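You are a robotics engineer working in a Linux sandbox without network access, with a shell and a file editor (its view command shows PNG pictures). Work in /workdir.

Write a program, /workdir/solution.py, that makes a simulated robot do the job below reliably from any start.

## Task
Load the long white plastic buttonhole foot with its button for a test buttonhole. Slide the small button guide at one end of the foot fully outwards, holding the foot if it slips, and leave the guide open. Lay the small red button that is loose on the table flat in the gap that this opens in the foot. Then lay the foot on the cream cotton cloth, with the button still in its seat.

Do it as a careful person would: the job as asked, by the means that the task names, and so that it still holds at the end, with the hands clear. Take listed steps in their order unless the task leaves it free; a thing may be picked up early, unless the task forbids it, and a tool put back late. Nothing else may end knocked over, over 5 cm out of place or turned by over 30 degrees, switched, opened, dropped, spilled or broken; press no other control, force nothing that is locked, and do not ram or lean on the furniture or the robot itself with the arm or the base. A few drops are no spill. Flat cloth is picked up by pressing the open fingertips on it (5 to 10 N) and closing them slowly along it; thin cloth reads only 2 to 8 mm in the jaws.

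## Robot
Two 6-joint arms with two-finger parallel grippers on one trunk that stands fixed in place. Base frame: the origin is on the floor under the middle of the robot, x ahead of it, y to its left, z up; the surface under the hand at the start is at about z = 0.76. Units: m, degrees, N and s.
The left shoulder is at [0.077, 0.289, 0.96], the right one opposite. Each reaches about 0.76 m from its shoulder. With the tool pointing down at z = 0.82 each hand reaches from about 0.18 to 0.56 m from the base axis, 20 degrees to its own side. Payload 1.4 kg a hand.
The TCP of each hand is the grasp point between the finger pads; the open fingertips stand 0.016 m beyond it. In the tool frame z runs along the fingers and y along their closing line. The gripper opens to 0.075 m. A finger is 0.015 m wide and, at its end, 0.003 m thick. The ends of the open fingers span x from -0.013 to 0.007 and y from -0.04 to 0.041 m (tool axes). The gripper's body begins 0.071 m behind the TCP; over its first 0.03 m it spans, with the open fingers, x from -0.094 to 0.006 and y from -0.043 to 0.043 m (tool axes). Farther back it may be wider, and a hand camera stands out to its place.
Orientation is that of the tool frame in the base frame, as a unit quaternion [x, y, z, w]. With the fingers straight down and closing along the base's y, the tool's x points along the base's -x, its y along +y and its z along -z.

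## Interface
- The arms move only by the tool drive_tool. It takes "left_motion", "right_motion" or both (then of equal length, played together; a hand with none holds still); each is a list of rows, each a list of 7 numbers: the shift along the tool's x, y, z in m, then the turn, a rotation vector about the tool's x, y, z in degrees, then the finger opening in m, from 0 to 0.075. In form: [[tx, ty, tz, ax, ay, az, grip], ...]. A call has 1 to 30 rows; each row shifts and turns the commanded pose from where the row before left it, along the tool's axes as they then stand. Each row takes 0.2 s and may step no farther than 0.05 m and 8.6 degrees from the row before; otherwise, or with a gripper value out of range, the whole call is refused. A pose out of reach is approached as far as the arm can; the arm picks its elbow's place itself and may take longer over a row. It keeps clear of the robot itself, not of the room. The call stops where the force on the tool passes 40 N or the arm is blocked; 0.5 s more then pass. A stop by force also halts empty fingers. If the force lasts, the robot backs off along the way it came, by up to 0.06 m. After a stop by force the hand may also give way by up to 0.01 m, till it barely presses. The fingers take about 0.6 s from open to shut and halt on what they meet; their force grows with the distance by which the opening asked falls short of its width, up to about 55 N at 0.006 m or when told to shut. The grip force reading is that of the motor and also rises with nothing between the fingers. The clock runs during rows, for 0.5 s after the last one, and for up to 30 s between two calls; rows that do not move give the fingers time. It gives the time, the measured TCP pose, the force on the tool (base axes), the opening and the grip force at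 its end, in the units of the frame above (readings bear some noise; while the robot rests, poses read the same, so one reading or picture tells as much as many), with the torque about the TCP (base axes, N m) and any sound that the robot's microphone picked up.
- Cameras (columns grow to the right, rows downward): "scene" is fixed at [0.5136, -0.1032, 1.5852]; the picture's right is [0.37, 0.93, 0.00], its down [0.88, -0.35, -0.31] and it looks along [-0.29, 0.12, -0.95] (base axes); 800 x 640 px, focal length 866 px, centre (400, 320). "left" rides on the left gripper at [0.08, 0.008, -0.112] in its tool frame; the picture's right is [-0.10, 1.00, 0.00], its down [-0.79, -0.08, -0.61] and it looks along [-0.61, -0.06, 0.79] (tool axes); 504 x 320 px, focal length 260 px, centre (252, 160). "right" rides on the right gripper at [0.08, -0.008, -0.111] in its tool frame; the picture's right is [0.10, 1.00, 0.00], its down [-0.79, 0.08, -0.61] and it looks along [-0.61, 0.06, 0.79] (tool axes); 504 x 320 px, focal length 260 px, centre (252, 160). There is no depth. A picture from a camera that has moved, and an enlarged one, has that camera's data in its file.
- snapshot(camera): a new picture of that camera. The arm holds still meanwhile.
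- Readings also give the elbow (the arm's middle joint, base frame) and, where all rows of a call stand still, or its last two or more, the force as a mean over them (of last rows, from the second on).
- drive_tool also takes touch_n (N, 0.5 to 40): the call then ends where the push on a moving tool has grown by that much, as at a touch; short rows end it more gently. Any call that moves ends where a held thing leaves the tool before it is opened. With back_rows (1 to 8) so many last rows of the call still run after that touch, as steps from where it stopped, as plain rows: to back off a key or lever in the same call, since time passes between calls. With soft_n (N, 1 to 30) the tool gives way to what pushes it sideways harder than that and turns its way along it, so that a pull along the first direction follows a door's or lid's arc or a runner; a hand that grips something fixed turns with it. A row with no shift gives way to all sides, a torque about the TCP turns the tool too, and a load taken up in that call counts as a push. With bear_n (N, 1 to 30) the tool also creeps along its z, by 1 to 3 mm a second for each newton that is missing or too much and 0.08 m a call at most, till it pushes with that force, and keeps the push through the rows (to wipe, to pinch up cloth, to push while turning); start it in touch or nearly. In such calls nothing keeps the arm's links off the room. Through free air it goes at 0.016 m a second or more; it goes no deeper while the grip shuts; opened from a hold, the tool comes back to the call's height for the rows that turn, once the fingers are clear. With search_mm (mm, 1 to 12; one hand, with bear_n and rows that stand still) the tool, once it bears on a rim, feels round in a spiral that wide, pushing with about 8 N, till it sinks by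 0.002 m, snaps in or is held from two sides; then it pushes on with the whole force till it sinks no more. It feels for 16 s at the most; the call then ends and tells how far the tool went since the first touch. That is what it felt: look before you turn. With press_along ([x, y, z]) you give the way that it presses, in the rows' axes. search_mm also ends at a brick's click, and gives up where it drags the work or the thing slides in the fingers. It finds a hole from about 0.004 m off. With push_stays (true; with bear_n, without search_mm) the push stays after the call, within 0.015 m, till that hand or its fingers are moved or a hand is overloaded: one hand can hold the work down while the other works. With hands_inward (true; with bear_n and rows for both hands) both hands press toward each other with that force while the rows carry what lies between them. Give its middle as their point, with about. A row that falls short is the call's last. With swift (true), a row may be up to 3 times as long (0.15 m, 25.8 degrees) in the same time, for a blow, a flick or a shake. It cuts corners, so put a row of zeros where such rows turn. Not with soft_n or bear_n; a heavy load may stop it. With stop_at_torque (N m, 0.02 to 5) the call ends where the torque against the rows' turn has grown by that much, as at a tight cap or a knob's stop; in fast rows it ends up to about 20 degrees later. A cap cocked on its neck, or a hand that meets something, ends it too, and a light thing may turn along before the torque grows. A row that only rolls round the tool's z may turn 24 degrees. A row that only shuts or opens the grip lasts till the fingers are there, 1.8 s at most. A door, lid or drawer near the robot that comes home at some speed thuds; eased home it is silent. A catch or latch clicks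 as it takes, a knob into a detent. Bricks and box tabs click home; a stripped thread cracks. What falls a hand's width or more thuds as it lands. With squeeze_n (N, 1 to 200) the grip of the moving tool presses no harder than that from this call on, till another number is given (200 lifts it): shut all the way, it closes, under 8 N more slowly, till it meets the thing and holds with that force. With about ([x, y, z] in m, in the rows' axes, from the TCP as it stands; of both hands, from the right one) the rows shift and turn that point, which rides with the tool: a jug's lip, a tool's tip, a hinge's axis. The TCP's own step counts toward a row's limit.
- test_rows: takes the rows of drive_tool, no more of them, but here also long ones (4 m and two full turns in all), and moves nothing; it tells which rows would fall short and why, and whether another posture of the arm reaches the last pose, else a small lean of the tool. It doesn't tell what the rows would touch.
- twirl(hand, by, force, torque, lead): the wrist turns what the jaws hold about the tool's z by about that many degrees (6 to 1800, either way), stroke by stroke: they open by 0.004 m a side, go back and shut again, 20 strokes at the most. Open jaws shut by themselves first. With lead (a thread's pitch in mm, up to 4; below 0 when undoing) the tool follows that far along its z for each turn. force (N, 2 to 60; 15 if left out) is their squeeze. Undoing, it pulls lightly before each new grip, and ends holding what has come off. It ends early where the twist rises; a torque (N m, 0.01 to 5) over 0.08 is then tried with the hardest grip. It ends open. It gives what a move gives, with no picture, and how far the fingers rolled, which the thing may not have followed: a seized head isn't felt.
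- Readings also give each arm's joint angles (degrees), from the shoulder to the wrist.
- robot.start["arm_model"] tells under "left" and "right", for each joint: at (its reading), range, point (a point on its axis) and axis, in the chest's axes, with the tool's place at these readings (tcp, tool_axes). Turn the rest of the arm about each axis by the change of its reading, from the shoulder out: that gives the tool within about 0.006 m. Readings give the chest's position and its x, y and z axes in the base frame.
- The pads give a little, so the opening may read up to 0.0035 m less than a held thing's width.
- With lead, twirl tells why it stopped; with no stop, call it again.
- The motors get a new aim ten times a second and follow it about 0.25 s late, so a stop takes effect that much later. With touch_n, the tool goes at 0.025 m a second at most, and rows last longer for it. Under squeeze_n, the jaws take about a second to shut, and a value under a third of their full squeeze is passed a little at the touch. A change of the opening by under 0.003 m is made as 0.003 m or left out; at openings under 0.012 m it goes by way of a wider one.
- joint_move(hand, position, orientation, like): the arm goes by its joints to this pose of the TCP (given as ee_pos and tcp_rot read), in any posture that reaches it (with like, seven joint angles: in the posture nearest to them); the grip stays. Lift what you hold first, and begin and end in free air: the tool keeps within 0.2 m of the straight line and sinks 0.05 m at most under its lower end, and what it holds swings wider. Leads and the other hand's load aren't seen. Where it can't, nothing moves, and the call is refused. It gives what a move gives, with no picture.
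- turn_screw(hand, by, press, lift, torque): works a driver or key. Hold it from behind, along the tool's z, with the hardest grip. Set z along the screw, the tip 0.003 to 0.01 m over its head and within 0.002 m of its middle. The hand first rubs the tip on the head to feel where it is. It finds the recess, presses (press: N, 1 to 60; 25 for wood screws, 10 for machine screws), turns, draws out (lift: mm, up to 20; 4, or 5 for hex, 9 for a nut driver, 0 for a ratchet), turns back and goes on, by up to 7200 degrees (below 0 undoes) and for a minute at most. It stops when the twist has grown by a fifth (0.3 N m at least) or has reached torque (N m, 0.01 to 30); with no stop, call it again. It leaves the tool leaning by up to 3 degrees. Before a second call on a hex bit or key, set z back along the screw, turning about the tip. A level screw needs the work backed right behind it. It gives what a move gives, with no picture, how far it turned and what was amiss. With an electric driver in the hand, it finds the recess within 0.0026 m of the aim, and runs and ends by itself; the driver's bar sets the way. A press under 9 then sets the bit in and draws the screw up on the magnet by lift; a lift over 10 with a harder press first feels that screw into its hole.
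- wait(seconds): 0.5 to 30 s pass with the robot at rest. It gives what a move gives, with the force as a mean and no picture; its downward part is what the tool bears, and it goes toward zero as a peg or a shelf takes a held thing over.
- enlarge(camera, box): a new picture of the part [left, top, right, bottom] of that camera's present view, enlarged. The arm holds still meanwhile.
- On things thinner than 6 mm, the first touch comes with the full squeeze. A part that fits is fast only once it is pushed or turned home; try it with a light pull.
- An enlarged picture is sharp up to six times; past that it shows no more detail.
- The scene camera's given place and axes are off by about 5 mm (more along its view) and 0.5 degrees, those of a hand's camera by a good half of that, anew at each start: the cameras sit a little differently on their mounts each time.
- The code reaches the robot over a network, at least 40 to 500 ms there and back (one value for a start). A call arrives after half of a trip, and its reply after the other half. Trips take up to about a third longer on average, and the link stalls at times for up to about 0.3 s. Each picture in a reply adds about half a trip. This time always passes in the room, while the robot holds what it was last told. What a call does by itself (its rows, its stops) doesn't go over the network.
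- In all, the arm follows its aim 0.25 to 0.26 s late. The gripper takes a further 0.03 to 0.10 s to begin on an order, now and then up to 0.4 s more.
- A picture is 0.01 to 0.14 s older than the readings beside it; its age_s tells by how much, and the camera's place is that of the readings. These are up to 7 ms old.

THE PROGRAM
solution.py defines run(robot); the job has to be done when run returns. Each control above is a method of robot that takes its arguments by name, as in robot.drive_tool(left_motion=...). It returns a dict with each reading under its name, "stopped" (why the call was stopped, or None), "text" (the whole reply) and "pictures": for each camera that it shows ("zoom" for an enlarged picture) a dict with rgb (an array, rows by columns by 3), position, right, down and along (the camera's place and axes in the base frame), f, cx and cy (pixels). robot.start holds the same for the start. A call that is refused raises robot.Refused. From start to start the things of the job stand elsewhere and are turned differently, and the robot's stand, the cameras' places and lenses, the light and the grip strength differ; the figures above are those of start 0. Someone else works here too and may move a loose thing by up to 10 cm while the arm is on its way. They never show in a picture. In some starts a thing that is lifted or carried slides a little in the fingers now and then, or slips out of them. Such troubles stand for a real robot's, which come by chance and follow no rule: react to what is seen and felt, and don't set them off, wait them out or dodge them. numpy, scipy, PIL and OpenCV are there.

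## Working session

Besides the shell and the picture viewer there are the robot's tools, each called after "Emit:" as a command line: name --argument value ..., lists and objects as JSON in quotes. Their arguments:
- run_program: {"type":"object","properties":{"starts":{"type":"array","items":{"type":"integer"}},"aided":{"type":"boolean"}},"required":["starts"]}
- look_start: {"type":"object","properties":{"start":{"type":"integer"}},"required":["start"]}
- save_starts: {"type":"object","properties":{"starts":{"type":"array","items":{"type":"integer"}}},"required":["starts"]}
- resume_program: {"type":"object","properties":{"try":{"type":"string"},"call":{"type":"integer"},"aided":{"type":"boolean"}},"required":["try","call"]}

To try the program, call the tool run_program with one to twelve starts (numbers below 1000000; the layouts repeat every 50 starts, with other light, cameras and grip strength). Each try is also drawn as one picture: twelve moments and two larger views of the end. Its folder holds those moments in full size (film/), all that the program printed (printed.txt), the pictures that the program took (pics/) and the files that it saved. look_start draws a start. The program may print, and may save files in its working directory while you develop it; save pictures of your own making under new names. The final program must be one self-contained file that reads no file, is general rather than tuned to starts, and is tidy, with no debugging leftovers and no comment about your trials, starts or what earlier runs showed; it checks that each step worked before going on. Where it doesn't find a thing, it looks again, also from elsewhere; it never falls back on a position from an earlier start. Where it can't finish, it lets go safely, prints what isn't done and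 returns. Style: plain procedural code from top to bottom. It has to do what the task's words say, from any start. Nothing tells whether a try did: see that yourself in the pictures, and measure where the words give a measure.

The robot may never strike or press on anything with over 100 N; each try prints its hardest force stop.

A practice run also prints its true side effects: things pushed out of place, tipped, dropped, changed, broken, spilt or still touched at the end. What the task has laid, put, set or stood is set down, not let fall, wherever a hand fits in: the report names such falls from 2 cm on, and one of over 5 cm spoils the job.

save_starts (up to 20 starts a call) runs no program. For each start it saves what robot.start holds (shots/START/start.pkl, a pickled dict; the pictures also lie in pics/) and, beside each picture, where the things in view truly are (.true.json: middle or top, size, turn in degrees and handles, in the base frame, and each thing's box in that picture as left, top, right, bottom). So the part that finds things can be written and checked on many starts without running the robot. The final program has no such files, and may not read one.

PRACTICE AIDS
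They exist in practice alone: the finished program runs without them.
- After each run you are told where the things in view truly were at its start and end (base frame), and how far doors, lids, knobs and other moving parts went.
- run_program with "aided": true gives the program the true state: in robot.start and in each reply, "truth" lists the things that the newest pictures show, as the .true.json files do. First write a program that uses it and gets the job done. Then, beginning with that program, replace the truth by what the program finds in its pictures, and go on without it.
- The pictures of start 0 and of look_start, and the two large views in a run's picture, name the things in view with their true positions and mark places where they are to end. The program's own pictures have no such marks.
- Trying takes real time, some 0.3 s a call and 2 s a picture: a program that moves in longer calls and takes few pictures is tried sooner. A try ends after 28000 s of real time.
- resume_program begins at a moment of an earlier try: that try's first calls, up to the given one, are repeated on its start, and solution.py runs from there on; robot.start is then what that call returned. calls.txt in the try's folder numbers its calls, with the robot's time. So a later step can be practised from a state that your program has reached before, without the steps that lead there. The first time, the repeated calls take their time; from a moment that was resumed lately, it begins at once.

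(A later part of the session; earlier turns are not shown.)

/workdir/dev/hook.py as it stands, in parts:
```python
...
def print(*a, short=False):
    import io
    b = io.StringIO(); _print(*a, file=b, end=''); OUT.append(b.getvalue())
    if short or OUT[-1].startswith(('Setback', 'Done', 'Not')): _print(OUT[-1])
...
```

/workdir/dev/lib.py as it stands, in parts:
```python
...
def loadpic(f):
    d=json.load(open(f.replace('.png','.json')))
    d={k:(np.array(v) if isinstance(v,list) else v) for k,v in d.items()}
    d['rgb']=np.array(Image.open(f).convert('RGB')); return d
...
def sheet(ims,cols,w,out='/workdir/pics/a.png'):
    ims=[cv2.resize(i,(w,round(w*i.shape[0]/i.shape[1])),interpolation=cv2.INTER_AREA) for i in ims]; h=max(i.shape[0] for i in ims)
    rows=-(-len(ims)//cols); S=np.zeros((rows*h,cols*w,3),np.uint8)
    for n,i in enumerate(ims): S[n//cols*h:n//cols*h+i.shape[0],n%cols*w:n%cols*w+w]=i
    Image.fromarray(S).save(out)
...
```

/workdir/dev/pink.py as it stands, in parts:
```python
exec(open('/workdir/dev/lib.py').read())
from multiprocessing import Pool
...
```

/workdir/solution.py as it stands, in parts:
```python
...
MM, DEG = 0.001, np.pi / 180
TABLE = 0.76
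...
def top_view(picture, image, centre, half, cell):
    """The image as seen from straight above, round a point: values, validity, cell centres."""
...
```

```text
truly, at the end (base frame, m): button guide plate middle [0.479, -0.033, 0.764], slid to 0.0277 (shut 0.012, open 0.028); small button middle [0.483, -0.035, 0.765], turned -29.0 degrees; button seat top [0.484, -0.036, 0.764], turned 50.0 degrees; white buttonhole foot middle [0.533, -0.08, 0.765], turned 50.0 degrees; cotton sample piece middle [0.523, -0.069, 0.76], its own corners [[0.446, -0.004, 0.761], [0.45, -0.131, 0.76], [0.597, -0.131, 0.761], [0.592, -0.004, 0.76]], 100% lying open; lint brush middle [0.449, 0.208, 0.763], turned -78.0 degrees; start and stop key middle [0.587, -0.375, 0.946], slid to -0.0 (shut 0.0, open 0.003); reverse key middle [0.587, -0.375, 0.972], slid to -0.0 (shut 0.0, open 0.003); spare bobbin middle [0.525, -0.325, 0.766], turned -52.0 degrees; zigzag presser foot middle [0.514, -0.265, 0.763], turned -90.0 degrees; creased cotton piece middle [0.528, 0.481, 0.773], its own corners [[0.423, 0.613, 0.774], [0.417, 0.37, 0.783], [0.617, 0.356, 0.774], [0.627, 0.599, 0.773]], 100% lying open; pressing board middle [0.525, 0.485, 0.766], turned -90.0 degrees; small button middle [0.46, -0.172, 0.761], turned -27.0 degrees; thimble middle [0.53, 0.215, 0.771], turned -90.0 degrees; bobbin cover latch middle [0.619, -0.371, 0.847], slid to -0.0 (shut 0.0, open 0.003); bobbin cover middle [0.623, -0.401, 0.847], turned -90.0 degrees
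truly, parts that move: button guide plate slides from 12 (shut) to 28 (open) mm: 12 at the start, 12 to 28 on the way, 27.7 at the end; buttonhole foot carriage slides from 0 (shut) to 34 (open) mm: -0 at the start, -0.1 to 0.1 on the way, -0 at the end; reverse key slides from 0 (shut) to 3 (open) mm: -0 at the start, -0 to -0 on the way, -0 at the end; start and stop key slides from 0 (shut) to 3 (open) mm: -0 at the start, -0 to -0 on the way, -0 at the end; bobbin cover latch slides from 0 (shut) to 3 (open) mm: -0 at the start, -0 to -0 on the way, -0 at the end; accessory tray slides from 0 (shut) to 100 (open) mm: 0 at the start, 0 to 0 on the way, 0 at the end
Done.

start 639: the program ran to its end; ended at 179 s after 135 calls; force stops 0; side effects: none; picture: runs/031_start639/film.png
truly, at the start (base frame, m): button guide plate middle [0.257, 0.052, 0.763], slid to 0.012 (shut 0.012, open 0.028); small button middle [0.28, 0.114, 0.761], turned -115.0 degrees; button seat top [0.247, 0.053, 0.763], turned 90.0 degrees; white buttonhole foot middle [0.312, 0.05, 0.764], turned 90.0 degrees; cotton sample piece middle [0.47, 0.032, 0.76], its own corners [[0.391, 0.097, 0.761], [0.397, -0.031, 0.76], [0.544, -0.03, 0.761], [0.538, 0.097, 0.76]], 100% lying open; buttonhole foot carriage middle [0.338, 0.052, 0.762], slid to -0.0 (shut 0.0, open 0.034); small button middle [0.41, -0.072, 0.761], turned -27.0 degrees; cloth offcut middle [0.439, 0.218, 0.761], its own corners [[0.398, 0.243, 0.76], [0.43, 0.18, 0.76], [0.479, 0.192, 0.76], [0.447, 0.255, 0.76]], 100% lying open; lint brush middle [0.399, 0.308, 0.763], turned -78.0 degrees; zigzag presser foot middle [0.464, -0.165, 0.763], turned -90.0 degrees; large button middle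 [0.515, -0.065, 0.761], turned -77.0 degrees; tailors chalk middle [0.519, 0.172, 0.763], turned -64.0 degrees; thimble middle [0.48, 0.315, 0.771], turned -90.0 degrees; spare bobbin middle [0.475, -0.225, 0.766], turned -52.0 degrees; start and stop key middle [0.537, -0.275, 0.946], slid to -0.0 (shut 0.0, open 0.003); accessory tray middle [0.571, -0.246, 0.812], slid to 0.0 (shut 0.0, open 0.1)
truly, at the end (base frame, m): button guide plate middle [0.433, -0.001, 0.764], slid to 0.028 (shut 0.012, open 0.028); small button middle [0.435, 0.003, 0.765], turned -41.0 degrees; button seat top [0.437, 0.004, 0.764], turned 132.0 degrees; white buttonhole foot middle [0.487, 0.046, 0.765], turned 132.0 degrees; cotton sample piece middle [0.47, 0.032, 0.76], its own corners [[0.391, 0.097, 0.761], [0.397, -0.031, 0.76], [0.544, -0.03, 0.761], [0.538, 0.097, 0.76]], 100% lying open; lint brush middle [0.399, 0.308, 0.763], turned -78.0 degrees; cloth offcut middle [0.439, 0.218, 0.761], its own corners [[0.398, 0.243, 0.76], [0.43, 0.18, 0.76], [0.479, 0.192, 0.76], [0.447, 0.255, 0.76]], 100% lying open; spare bobbin middle [0.475, -0.225, 0.766], turned -52.0 degrees; bobbin cover middle [0.573, -0.301, 0.847], turned -90.0 degrees; sewing machine middle [0.592, -0.37, 0.937], turned -90.0 degrees; thread bobbin middle [0.574, -0.301, 0.84], turned -44.0 degrees; bobbin cover latch middle [0.569, -0.271, 0.847], slid to -0.0 (shut 0.0, open 0.003); zigzag presser foot middle [0.464, -0.165, 0.763], turned -90.0 degrees; accessory tray middle [0.571, -0.246, 0.812], slid to 0.0 (shut 0.0, open 0.1); tailors chalk middle [0.519, 0.172, 0.763], turned -64.0 degrees; small button middle [0.41, -0.072, 0.761], turned -27.0 degrees
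truly, parts that move: button guide plate slides from 12 (shut) to 28 (open) mm: 12 at the start, 12 to 28 on the way, 28 at the end; buttonhole foot carriage slides from 0 (shut) to 34 (open) mm: -0 at the start, -0.1 to 0.1 on the way, -0 at the end; start and stop key slides from 0 (shut) to 3 (open) mm: -0 at the start, -0 to -0 on the way, -0 at the end; accessory tray slides from 0 (shut) to 100 (open) mm: 0 at the start, 0 to 0 on the way, 0 at the end; bobbin cover latch slides from 0 (shut) to 3 (open) mm: -0 at the start, -0 to -0 on the way, -0 at the end
Done.

start 640: the program ran to its end; ended at 183 s after 131 calls; force stops 0; side effects: none; picture: runs/031_start640/film.png
truly, at the start (base frame, m): button guide plate middle [0.372, 0.135, 0.763], slid to 0.012 (shut 0.012, open 0.028); small button middle [0.297, 0.097, 0.761], turned 13.0 degrees; button seat top [0.375, 0.145, 0.763], turned -14.0 degrees; white buttonhole foot middle [0.357, 0.082, 0.764], turned -14.0 degrees; cotton sample piece middle [0.47, 0.032, 0.76], its own corners [[0.391, 0.097, 0.761], [0.397, -0.031, 0.76], [0.544, -0.03, 0.761], [0.538, 0.098, 0.76]], 100% lying open; buttonhole foot carriage middle [0.352, 0.057, 0.762], slid to -0.0 (shut 0.0, open 0.034); lint brush middle [0.399, 0.308, 0.763], turned -78.0 degrees; small button middle [0.41, -0.072, 0.761], turned -27.0 degrees; cloth offcut middle [0.439, 0.218, 0.761], its own corners [[0.398, 0.243, 0.76], [0.43, 0.18, 0.76], [0.479, 0.192, 0.76], [0.447, 0.255, 0.76]], 100% lying open; thimble middle [0.48, 0.315, 0.771], turned -90.0 degrees; zigzag presser foot middle [0.465, -0.165, 0.763], turned -90.0 degrees; tailors chalk middle [0.519, 0.172, 0.763], turned -64.0 degrees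; large button middle [0.515, -0.065, 0.761], turned -77.0 degrees; spare bobbin middle [0.475, -0.225, 0.766], turned -52.0 degrees; reverse key middle [0.537, -0.275, 0.972], slid to -0.0 (shut 0.0, open 0.003); start and stop key middle [0.537, -0.275, 0.946], slid to -0.0 (shut 0.0, open 0.003)
truly, at the end (base frame, m): button guide plate middle [0.512, 0.074, 0.764], slid to 0.028 (shut 0.012, open 0.028); small button middle [0.51, 0.07, 0.765], turned -82.0 degrees; button seat top [0.509, 0.069, 0.764], turned -48.0 degrees; white buttonhole foot middle [0.459, 0.027, 0.765], turned -48.0 degrees; cotton sample piece middle [0.469, 0.031, 0.76], its own corners [[0.391, 0.096, 0.761], [0.396, -0.031, 0.76], [0.543, -0.031, 0.761], [0.538, 0.097, 0.76]], 100% lying open; lint brush middle [0.399, 0.308, 0.763], turned -78.0 degrees; cloth offcut middle [0.439, 0.218, 0.761], its own corners [[0.398, 0.243, 0.76], [0.43, 0.18, 0.76], [0.479, 0.192, 0.76], [0.447, 0.255, 0.76]], 100% lying open; spare bobbin middle [0.475, -0.225, 0.766], turned -52.0 degrees; sewing machine middle [0.592, -0.37, 0.937], turned -90.0 degrees; bobbin cover latch middle [0.569, -0.27, 0.847], slid to -0.0 (shut 0.0, open 0.003); zigzag presser foot middle [0.465, -0.165, 0.763], turned -90.0 degrees; accessory tray middle [0.571, -0.246, 0.812], slid to 0.0 (shut 0.0, open 0.1); tailors chalk middle [0.519, 0.172, 0.763], turned -64.0 degrees; small button middle [0.41, -0.072, 0.761], turned -27.0 degrees; large button middle [0.515, -0.065, 0.761], turned -77.0 degrees; buttonhole foot carriage middle [0.441, 0.008, 0.762], slid to 0.0 (shut 0.0, open 0.034)
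truly, parts that move: button guide plate slides from 12 (shut) to 28 (open) mm: 12 at the start, 12 to 28 on the way, 28 at the end; buttonhole foot carriage slides from 0 (shut) to 34 (open) mm: -0 at the start, -0.1 to -0 on the way, 0 at the end; reverse key slides from 0 (shut) to 3 (open) mm: -0 at the start, -0 to -0 on the way, -0 at the end; start and stop key slides from 0 (shut) to 3 (open) mm: -0 at the start, -0 to -0 on the way, -0 at the end; bobbin cover latch slides from 0 (shut) to 3 (open) mm: -0 at the start, -0 to -0 on the way, -0 at the end; accessory tray slides from 0 (shut) to 100 (open) mm: 0 at the start, 0 to 0 on the way, 0 at the end
Done.

start 643: the program ran to its end; ended at 466 s after 311 calls; force stops 0; side effects: none; picture: runs/031_start643/film.png
truly, at the start (base frame, m): button guide plate middle [0.275, 0.032, 0.763], slid to 0.012 (shut 0.012, open 0.028); small button middle [0.335, 0.172, 0.761], turned 19.0 degrees; button seat top [0.266, 0.026, 0.763], turned 131.0 degrees; white buttonhole foot middle [0.317, 0.067, 0.764], turned 131.0 degrees; cotton sample piece middle [0.52, 0.032, 0.76], its own corners [[0.441, 0.097, 0.761], [0.447, -0.031, 0.76], [0.594, -0.03, 0.761], [0.588, 0.097, 0.76]], 100% lying open; buttonhole foot carriage middle [0.335, 0.085, 0.762], slid to -0.0 (shut 0.0, open 0.034); lint brush middle [0.449, 0.308, 0.763], turned -78.0 degrees; small button middle [0.46, -0.072, 0.761], turned -27.0 degrees; cloth offcut middle [0.489, 0.217, 0.761], its own corners [[0.448, 0.243, 0.76], [0.48, 0.18, 0.76], [0.529, 0.192, 0.76], [0.497, 0.255, 0.76]], 100% lying open; thimble middle [0.53, 0.315, 0.771], turned -90.0 degrees; tailors chalk middle [0.569, 0.172,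 0.763], turned -64.0 degrees; zigzag presser foot middle [0.514, -0.165, 0.763], turned -90.0 degrees; large button middle [0.565, -0.065, 0.761], turned -77.0 degrees; spare bobbin middle [0.525, -0.225, 0.766], turned -52.0 degrees; start and stop key middle [0.587, -0.275, 0.946], slid to -0.0 (shut 0.0, open 0.003); large button middle [0.644, 0.251, 0.765], turned -55.0 degrees
truly, at the end (base frame, m): button guide plate middle [0.479, -0.006, 0.764], slid to 0.028 (shut 0.012, open 0.028); small button middle [0.484, -0.001, 0.765], turned -90.0 degrees; button seat top [0.483, -0.002, 0.764], turned 129.0 degrees; white buttonhole foot middle [0.535, 0.038, 0.765], turned 129.0 degrees; cotton sample piece middle [0.523, 0.031, 0.76], its own corners [[0.445, 0.096, 0.761], [0.45, -0.031, 0.76], [0.597, -0.031, 0.761], [0.592, 0.096, 0.76]], 100% lying open; lint brush middle [0.449, 0.308, 0.763], turned -78.0 degrees; thimble middle [0.53, 0.315, 0.771], turned -90.0 degrees; cloth offcut middle [0.489, 0.217, 0.761], its own corners [[0.448, 0.243, 0.76], [0.48, 0.18, 0.76], [0.529, 0.192, 0.76], [0.497, 0.255, 0.76]], 100% lying open; spare bobbin middle [0.525, -0.225, 0.766], turned -52.0 degrees; bobbin cover middle [0.623, -0.301, 0.847], turned -90.0 degrees; pressing board middle [0.525, 0.585, 0.766], turned -90.0 degrees; zigzag presser foot middle [0.514, -0.165, 0.763], turned -90.0 degrees; sewing machine middle [0.642, -0.37, 0.937], turned -90.0 degrees; bobbin cover latch middle [0.619, -0.271, 0.847], slid to -0.0 (shut 0.0, open 0.003); accessory tray middle [0.621, -0.246, 0.812], slid to 0.0 (shut 0.0, open 0.1); tailors chalk middle [0.569, 0.172, 0.763], turned -64.0 degrees
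truly, parts that move: button guide plate slides from 12 (shut) to 28 (open) mm: 12 at the start, 12 to 28 on the way, 28 at the end; buttonhole foot carriage slides from 0 (shut) to 34 (open) mm: -0 at the start, -0 to 0.1 on the way, -0 at the end; start and stop key slides from 0 (shut) to 3 (open) mm: -0 at the start, -0 to -0 on the way, -0 at the end; presser foot lever turns from 0 (shut) to 55 (open) degrees: 0.8 at the start, 0.8 to 0.8 on the way, 0.8 at the end; bobbin cover latch slides from 0 (shut) to 3 (open) mm: -0 at the start, -0 to -0 on the way, -0 at the end; accessory tray slides from 0 (shut) to 100 (open) mm: 0 at the start, 0 to 0 on the way, 0 at the end
Setback: the left arm stopped: stopped in row 7 (left hand): the held thing left the tool; the commanded pose is now the measured one
Setback: the left arm stopped: stopped in row 9 (left hand): the held thing left the tool; the commanded pose is now the measured one
Done.

start 647: the program ran to its end; ended at 191 s after 134 calls; force stops 0; side effects: none; picture: runs/031_start647/film.png
truly, at the start (base frame, m): button guide plate middle [0.393, -0.055, 0.763], slid to 0.012 (shut 0.012, open 0.028); small button middle [0.321, 0.068, 0.761], turned -156.0 degrees; button seat top [0.402, -0.059, 0.763], turned -110.0 degrees; white buttonhole foot middle [0.342, -0.035, 0.764], turned -110.0 degrees; cotton sample piece middle [0.52, -0.018, 0.76], its own corners [[0.441, 0.047, 0.761], [0.447, -0.081, 0.76], [0.594, -0.08, 0.761], [0.588, 0.047, 0.76]], 100% lying open; small button middle [0.46, -0.122, 0.761], turned -27.0 degrees; buttonhole foot carriage middle [0.317, -0.028, 0.762], slid to -0.0 (shut 0.0, open 0.034); zigzag presser foot middle [0.514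, -0.215, 0.763], turned -90.0 degrees; large button middle [0.565, -0.115, 0.761], turned -77.0 degrees; accessory tray middle [0.621, -0.296, 0.812], slid to 0.0 (shut 0.0, open 0.1); bobbin cover middle [0.623, -0.351, 0.847], turned -90.0 degrees; cloth offcut middle [0.489, 0.167, 0.761], its own corners [[0.448, 0.193, 0.76], [0.48, 0.13, 0.76], [0.529, 0.142, 0.76], [0.497, 0.205, 0.76]], 100% lying open; needle bar middle [0.65, -0.351, 0.918], slid to 0.0 (shut 0.0, open 0.03); lint brush middle [0.449, 0.258, 0.763], turned -78.0 degrees; presser foot holder middle [0.667, -0.35, 0.879], slid to 0.0001 (shut 0.0, open 0.007); tailors chalk middle [0.569, 0.122, 0.763], turned -64.0 degrees
truly, at the end (base frame, m): button guide plate middle [0.472, 0.02, 0.764], slid to 0.0279 (shut 0.012, open 0.028); small button middle [0.476, 0.016, 0.765], turned -71.0 degrees; button seat top [0.477, 0.017, 0.764], turned 51.0 degrees; white buttonhole foot middle [0.526, -0.026, 0.765], turned 51.0 degrees; cotton sample piece middle [0.518, -0.022, 0.76], its own corners [[0.439, 0.041, 0.761], [0.447, -0.087, 0.76], [0.594, -0.082, 0.761], [0.585, 0.045, 0.76]], 100% lying open; lint brush middle [0.449, 0.258, 0.763], turned -78.0 degrees; thimble middle [0.53, 0.265, 0.771], turned -90.0 degrees; creased cotton piece middle [0.528, 0.531, 0.773], its own corners [[0.423, 0.663, 0.774], [0.417, 0.42, 0.783], [0.617, 0.406, 0.774], [0.627, 0.649, 0.773]], 100% lying open; pressing board middle [0.525, 0.535, 0.766], turned -90.0 degrees; zigzag presser foot middle [0.514, -0.215, 0.763], turned -90.0 degrees; cloth offcut middle [0.489, 0.167, 0.761], its own corners [[0.448, 0.193, 0.76], [0.48, 0.13, 0.76], [0.529, 0.142, 0.76], [0.497, 0.205, 0.76]], 100% lying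 open; small button middle [0.46, -0.122, 0.761], turned -27.0 degrees; bobbin cover middle [0.623, -0.351, 0.847], turned -90.0 degrees; accessory tray middle [0.621, -0.296, 0.812], slid to 0.0 (shut 0.0, open 0.1); sewing machine middle [0.642, -0.42, 0.937], turned -90.0 degrees; presser foot holder middle [0.667, -0.35, 0.879], slid to 0.0001 (shut 0.0, open 0.007)
truly, parts that move: button guide plate slides from 12 (shut) to 28 (open) mm: 12 at the start, 12 to 28 on the way, 27.9 at the end; buttonhole foot carriage slides from 0 (shut) to 34 (open) mm: -0 at the start, -0 to 0.1 on the way, -0 at the end; accessory tray slides from 0 (shut) to 100 (open) mm: 0 at the start, 0 to 0 on the way, 0 at the end; needle bar slides from 0 (shut) to 30 (open) mm: 0 at the start, 0 to 0 on the way, 0 at the end; presser foot holder slides from 0 (shut) to 7 (open) mm: 0.1 at the start, 0.1 to 0.1 on the way, 0.1 at the end
Done.

start 664: the program ran to its end; ended at 215 s after 152 calls; force stops 0; side effects: none; picture: runs/031_start664/film.png
truly, at the start (base frame, m): button guide plate middle [0.457, -0.017, 0.763], slid to 0.012 (shut 0.012, open 0.028); small button middle [0.372, 0.086, 0.761], turned -59.0 degrees; button seat top [0.461, -0.026, 0.763], turned -154.0 degrees; white buttonhole foot middle [0.433, 0.033, 0.764], turned -154.0 degrees; cotton sample piece middle [0.57, -0.018, 0.76], its own corners [[0.491, 0.047, 0.761], [0.497, -0.081, 0.76], [0.644, -0.08, 0.761], [0.638, 0.047, 0.76]], 100% lying open; buttonhole foot carriage middle [0.42, 0.055, 0.762], slid to -0.0 (shut 0.0, open 0.034); small button middle [0.51, -0.122, 0.761], turned -27.0 degrees; lint brush middle [0.499, 0.258, 0.763], turned -78.0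 degrees; cloth offcut middle [0.539, 0.167, 0.761], its own corners [[0.498, 0.193, 0.76], [0.53, 0.13, 0.76], [0.579, 0.142, 0.76], [0.547, 0.205, 0.76]], 100% lying open; zigzag presser foot middle [0.564, -0.215, 0.763], turned -90.0 degrees; thimble middle [0.58, 0.265, 0.771], turned -90.0 degrees; large button middle [0.615, -0.115, 0.761], turned -77.0 degrees; tailors chalk middle [0.619, 0.122, 0.763], turned -64.0 degrees; bobbin cover latch middle [0.669, -0.321, 0.847], slid to -0.0 (shut 0.0, open 0.003); accessory tray middle [0.671, -0.296, 0.812], slid to 0.0 (shut 0.0, open 0.1); bobbin cover middle [0.673, -0.351, 0.847], turned -90.0 degrees
truly, at the end (base frame, m): button guide plate middle [0.615, -0.045, 0.764], slid to 0.0279 (shut 0.012, open 0.028); small button middle [0.609, -0.042, 0.765], turned -123.0 degrees; button seat top [0.61, -0.042, 0.764], turned -127.0 degrees; white buttonhole foot middle [0.559, -0.001, 0.765], turned -127.0 degrees; cotton sample piece middle [0.569, -0.018, 0.76], its own corners [[0.491, 0.047, 0.761], [0.497, -0.081, 0.76], [0.644, -0.08, 0.761], [0.638, 0.048, 0.76]], 100% lying open; lint brush middle [0.499, 0.258, 0.763], turned -78.0 degrees; spare bobbin middle [0.575, -0.275, 0.766], turned -52.0 degrees; thimble middle [0.58, 0.265, 0.771], turned -90.0 degrees; creased cotton piece middle [0.578, 0.531, 0.773], its own corners [[0.473, 0.663, 0.774], [0.467, 0.42, 0.783], [0.667, 0.406, 0.774], [0.677, 0.649, 0.773]], 100% lying open; zigzag presser foot middle [0.564, -0.215, 0.763], turned -90.0 degrees; pressing board middle [0.575, 0.535, 0.766], turned -90.0 degrees; cloth offcut middle [0.539, 0.167, 0.761], its own corners [[0.498, 0.193, 0.76], [0.53, 0.13, 0.76], [0.579, 0.142, 0.76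], [0.547, 0.205, 0.76]], 100% lying open; small button middle [0.51, -0.122, 0.761], turned -27.0 degrees; bobbin cover latch middle [0.669, -0.321, 0.847], slid to -0.0 (shut 0.0, open 0.003); bobbin cover middle [0.673, -0.351, 0.847], turned -90.0 degrees; accessory tray middle [0.671, -0.296, 0.812], slid to 0.0 (shut 0.0, open 0.1)
truly, parts that move: button guide plate slides from 12 (shut) to 28 (open) mm: 12 at the start, 12 to 28 on the way, 27.9 at the end; buttonhole foot carriage slides from 0 (shut) to 34 (open) mm: -0 at the start, -0.1 to -0 on the way, -0 at the end; bobbin cover latch slides from 0 (shut) to 3 (open) mm: -0 at the start, -0 to -0 on the way, -0 at the end; accessory tray slides from 0 (shut) to 100 (open) mm: 0 at the start, 0 to 0 on the way, 0 at the end
Setback: the foot is no longer where it was
Done.
```

```bash
cd /workdir && python3 - <<'E'
exec(open('dev/lib.py').read())
ims=[]
for d in ['runs/030_start44']+sorted(glob.glob('runs/031_*')):
    f=sorted(glob.glob(f'{d}/pics/*_zoom.png'))[-1]
    im=np.array(Image.open(f).convert('RGB')); cv2.putText(im,d[14:],(10,50),0,1.6,(0,255,0),3); ims.append(im)
sheet(ims,5,360)
ims=[]
for r in ('031_start618','031_start664','031_start643','031_start629'):
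    row=[]
    for f in sorted(glob.glob(f'runs/{r}/pics/*_scene.png'))[1:]:
        p=loadpic(f); v,_,_=top_view(p,p['rgb'],np.array([0.43,0.04,TABLE]),0.21,1*MM)
        im=np.ascontiguousarray(np.uint8(v.clip(0,255))[::-1]); cv2.putText(im,r[9:]+':'+f.split('/')[-1][:3],(10,30),0,1,(0,255,0),2); row.append(im)
    print(r,len(row)); ims+= (row+[np.zeros_like(row[0])]*8)[:8]
sheet(ims,8,240,'/workdir/pics/b.png')
E
cmp solution.py runs/031_start664/solution.py && echo same; grep -n -i -E "truth|pickle|debug|start [0-9]|trial" solution.py; grep -n "#" solution.py | cut -c1-130
```

```text
031_start618 5
031_start664 5
031_start643 8
031_start629 5
same
21:# The foot in its own frame: origin under the frame's middle, x toward the guide, z up.
22:# Each box is (x from, to, y from, to, z from, to) in mm.
24:    (-53.5, 53.5, 7.55, 10.4, 0, 4.7),         # rails
26:    (-53.5, -39.7, -10.3, 10.3, 0.8, 4.5),     # toe
27:    (-36.6, -17.6, -7.55, 7.55, 0.7, 1.6),     # carriage
28:    (19.4, 53.5, -7.55, 7.55, 0, 1.1),         # floor
29:    (51.0, 54.9, -7.8, 7.8, 3, 8.2),           # fixed jaw
30:    (4.55, 8.75, 10.4, 13.95, 0.6, 8.75),      # fixed tab
33:    (31.0, 67.1, -7.25, 7.25, 1.65, 2.85),     # tongue
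34:    (64.8, 71.55, -8.75, 8.75, 0, 8.9),        # block
35:    (26.6, 31.5, 6.0, 14.0, 5.1, 8.6),         # sliding tab
41:HOLDS = np.array([-35, -15, 26]) * MM          # where the rails are free of tabs, the guide open
46:ROUNDS = 24                                    # of looking at the table and taking the next step
47:AWKWARD = 400                                  # the cost beyond which a pose is a last resort
49:# The arm. Its pose is taken at the middle of the fingers' flat ends, the "tip".
51:WRIST = np.array([-0.044, 0, -0.1823])         # the wrist's centre from the tip, tool axes
53:STRETCH, TRUNK_X = UPPER_ARM + FOREARM - 8 * MM, 0.25    # how far out and in the wrist may go
55:JOINT_STIFFNESS = np.array([80, 80, 80, 40, 10, 10])      # N m a radian
56:FINGER_CORNER = np.array([6.0, 2.76, -0.7]) * MM          # from the middle of its pad's end
63:GENTLY, FIRMLY = 4, 7                          # squeezes in N; the things weigh a few grams
95:# ---------------------------------------------------------------- moving an arm
313:# ---------------------------------------------------------------- pictures
470:# ---------------------------------------------------------------- close looks
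558:# ---------------------------------------------------------------- measuring the foot
595:    # An edge that ends in the dark is favoured over the crease above a shaded side face.
699:# ---------------------------------------------------------------- surveying the table
716:    # The plan tells little of the slide, so each slide is tried again on the best frame.
817:# ---------------------------------------------------------------- bringing a hand to things
894:    # Where the table's glare is as white as the foot, the outline counts as hidden.
1021:# ---------------------------------------------------------------- opening the guide
1042:    set_grip(hand, 0.0185)                     # closing farther would drag the guide back in
1046:# ---------------------------------------------------------------- seating the button
1085:    # A leaning fingertip is lowest at its rear corner, so that corner has to meet the rim.
1111:    # Over the rails the fingers keep to the side that has no tabs.
1142:    # The button comes in from the side, so that it would drop on the table and not on the foot.
1174:# ---------------------------------------------------------------- carrying the foot
1208:    # Upright fingers widen toward the front, so they stand a little back to clear the tabs.
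1215:    # The foot lands on its way toward its toe, so that any drag on the guide keeps it open.
1247:# ---------------------------------------------------------------- the job
1323:            # A guide that still looks a little short after being pushed again stands at its stop.
1324:            # Against the light cloth it is measured less exactly.
```

View /workdir/pics/a.png

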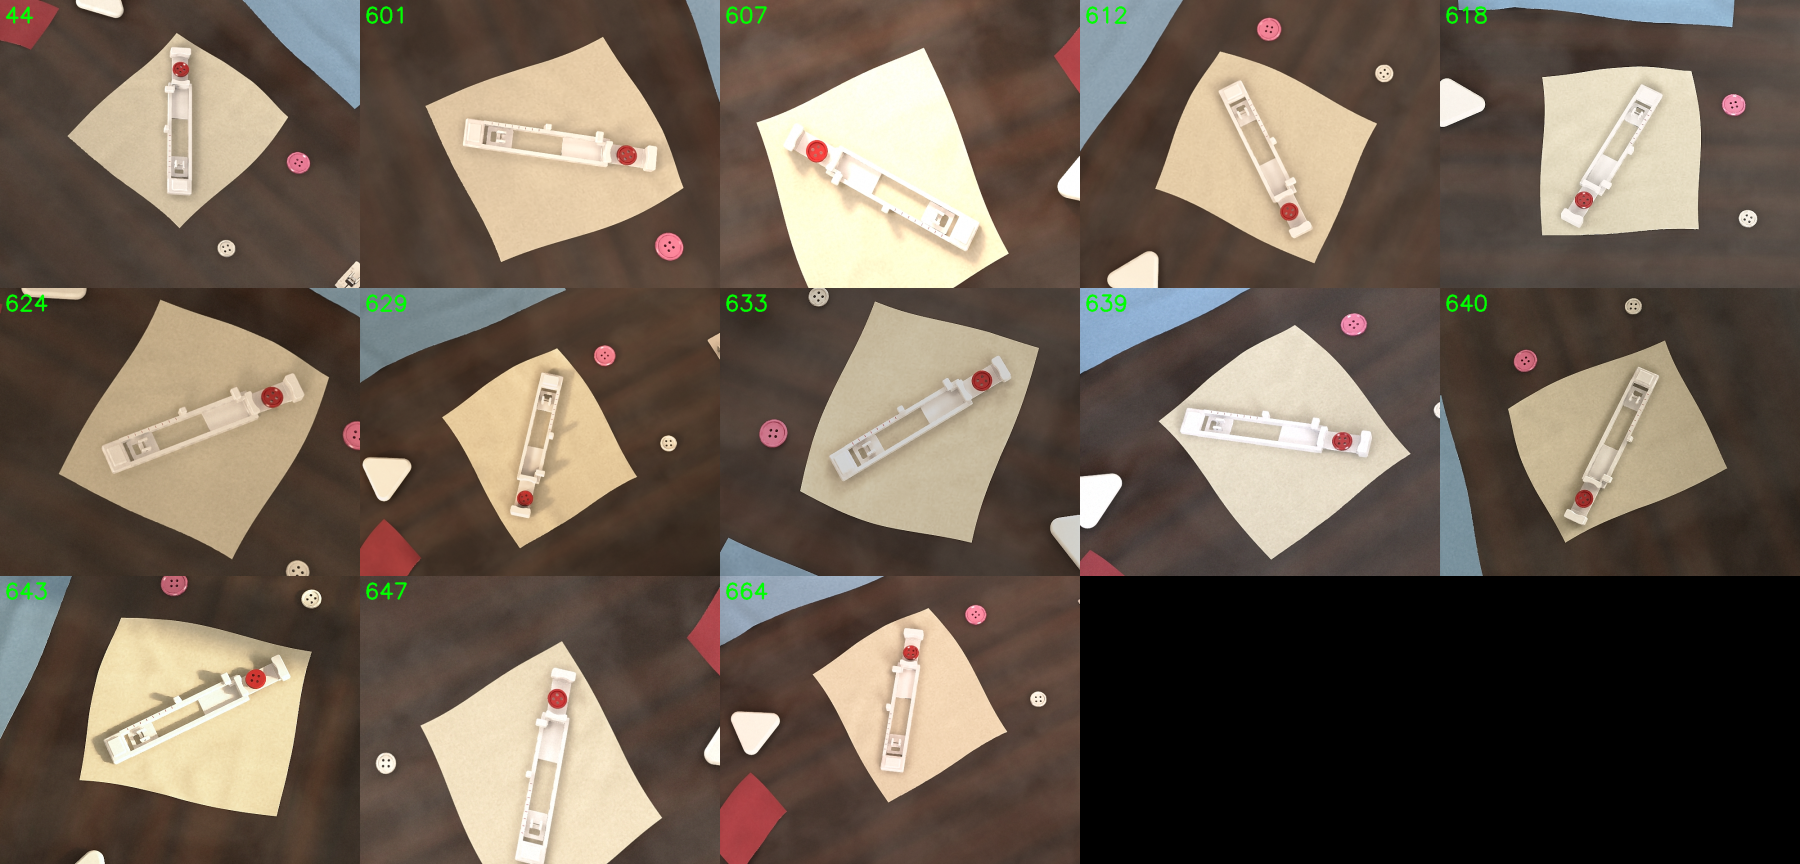

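View /workdir/pics/b.png

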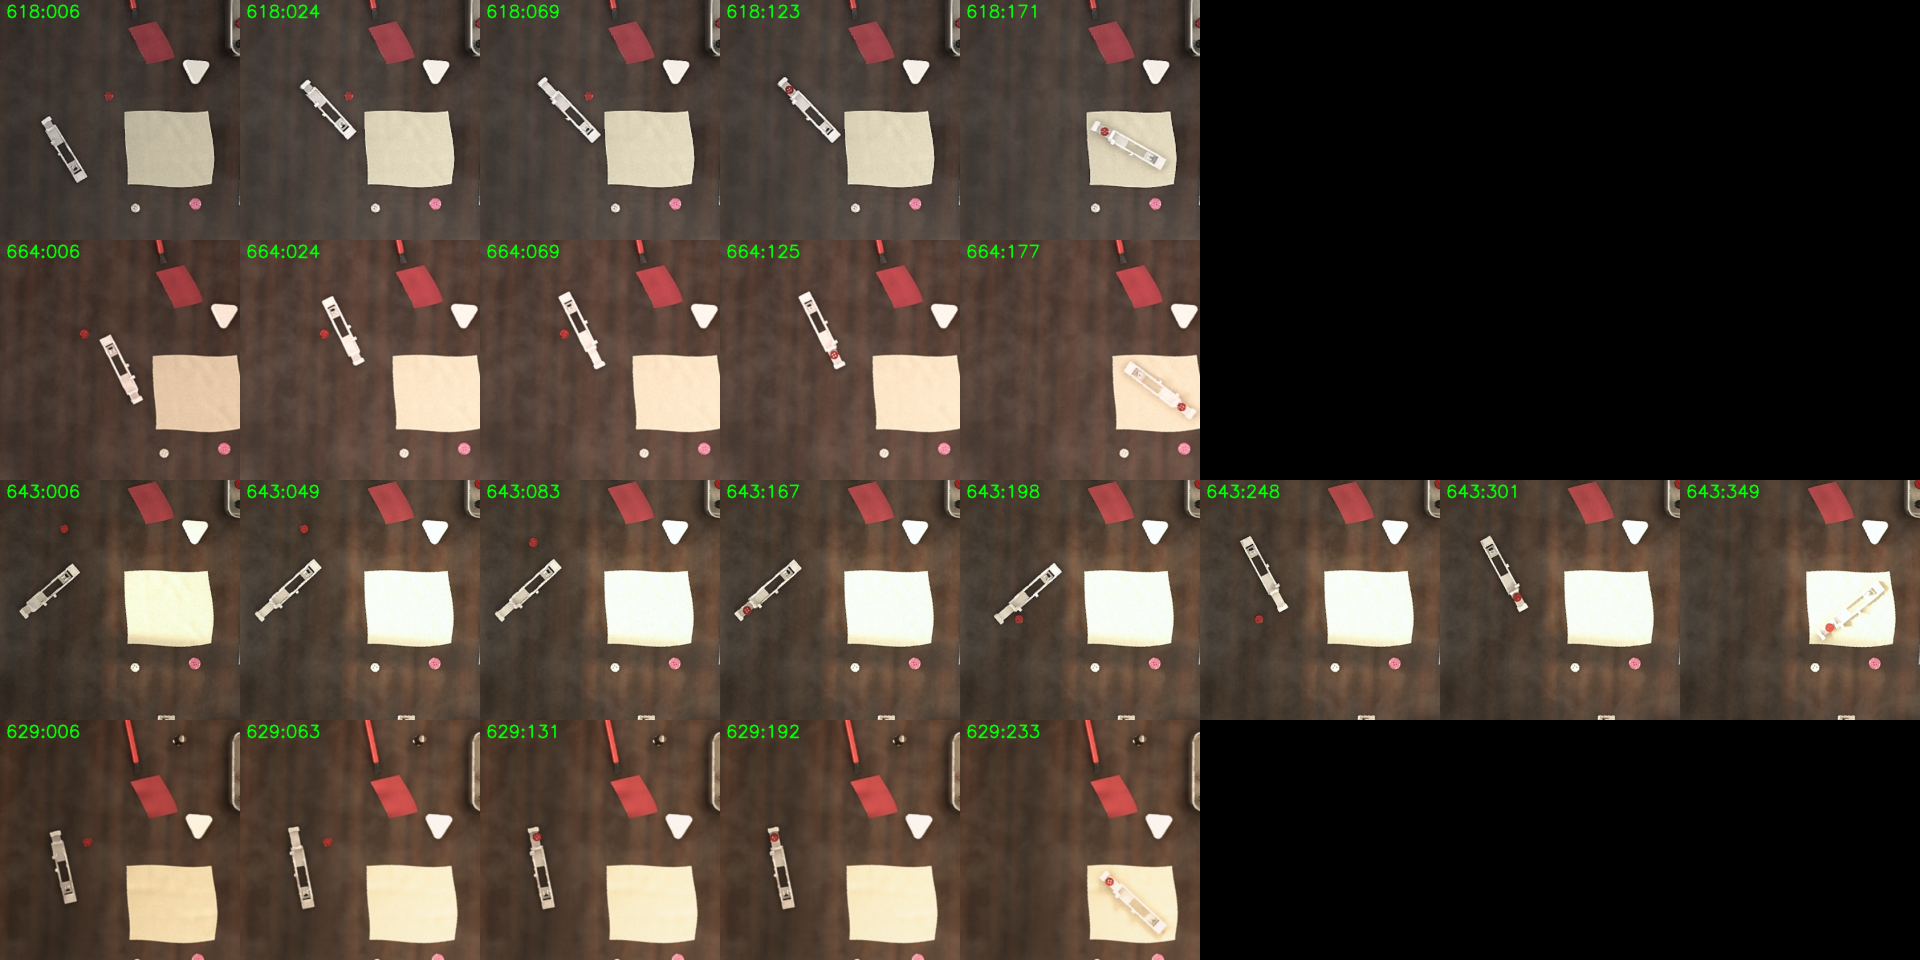

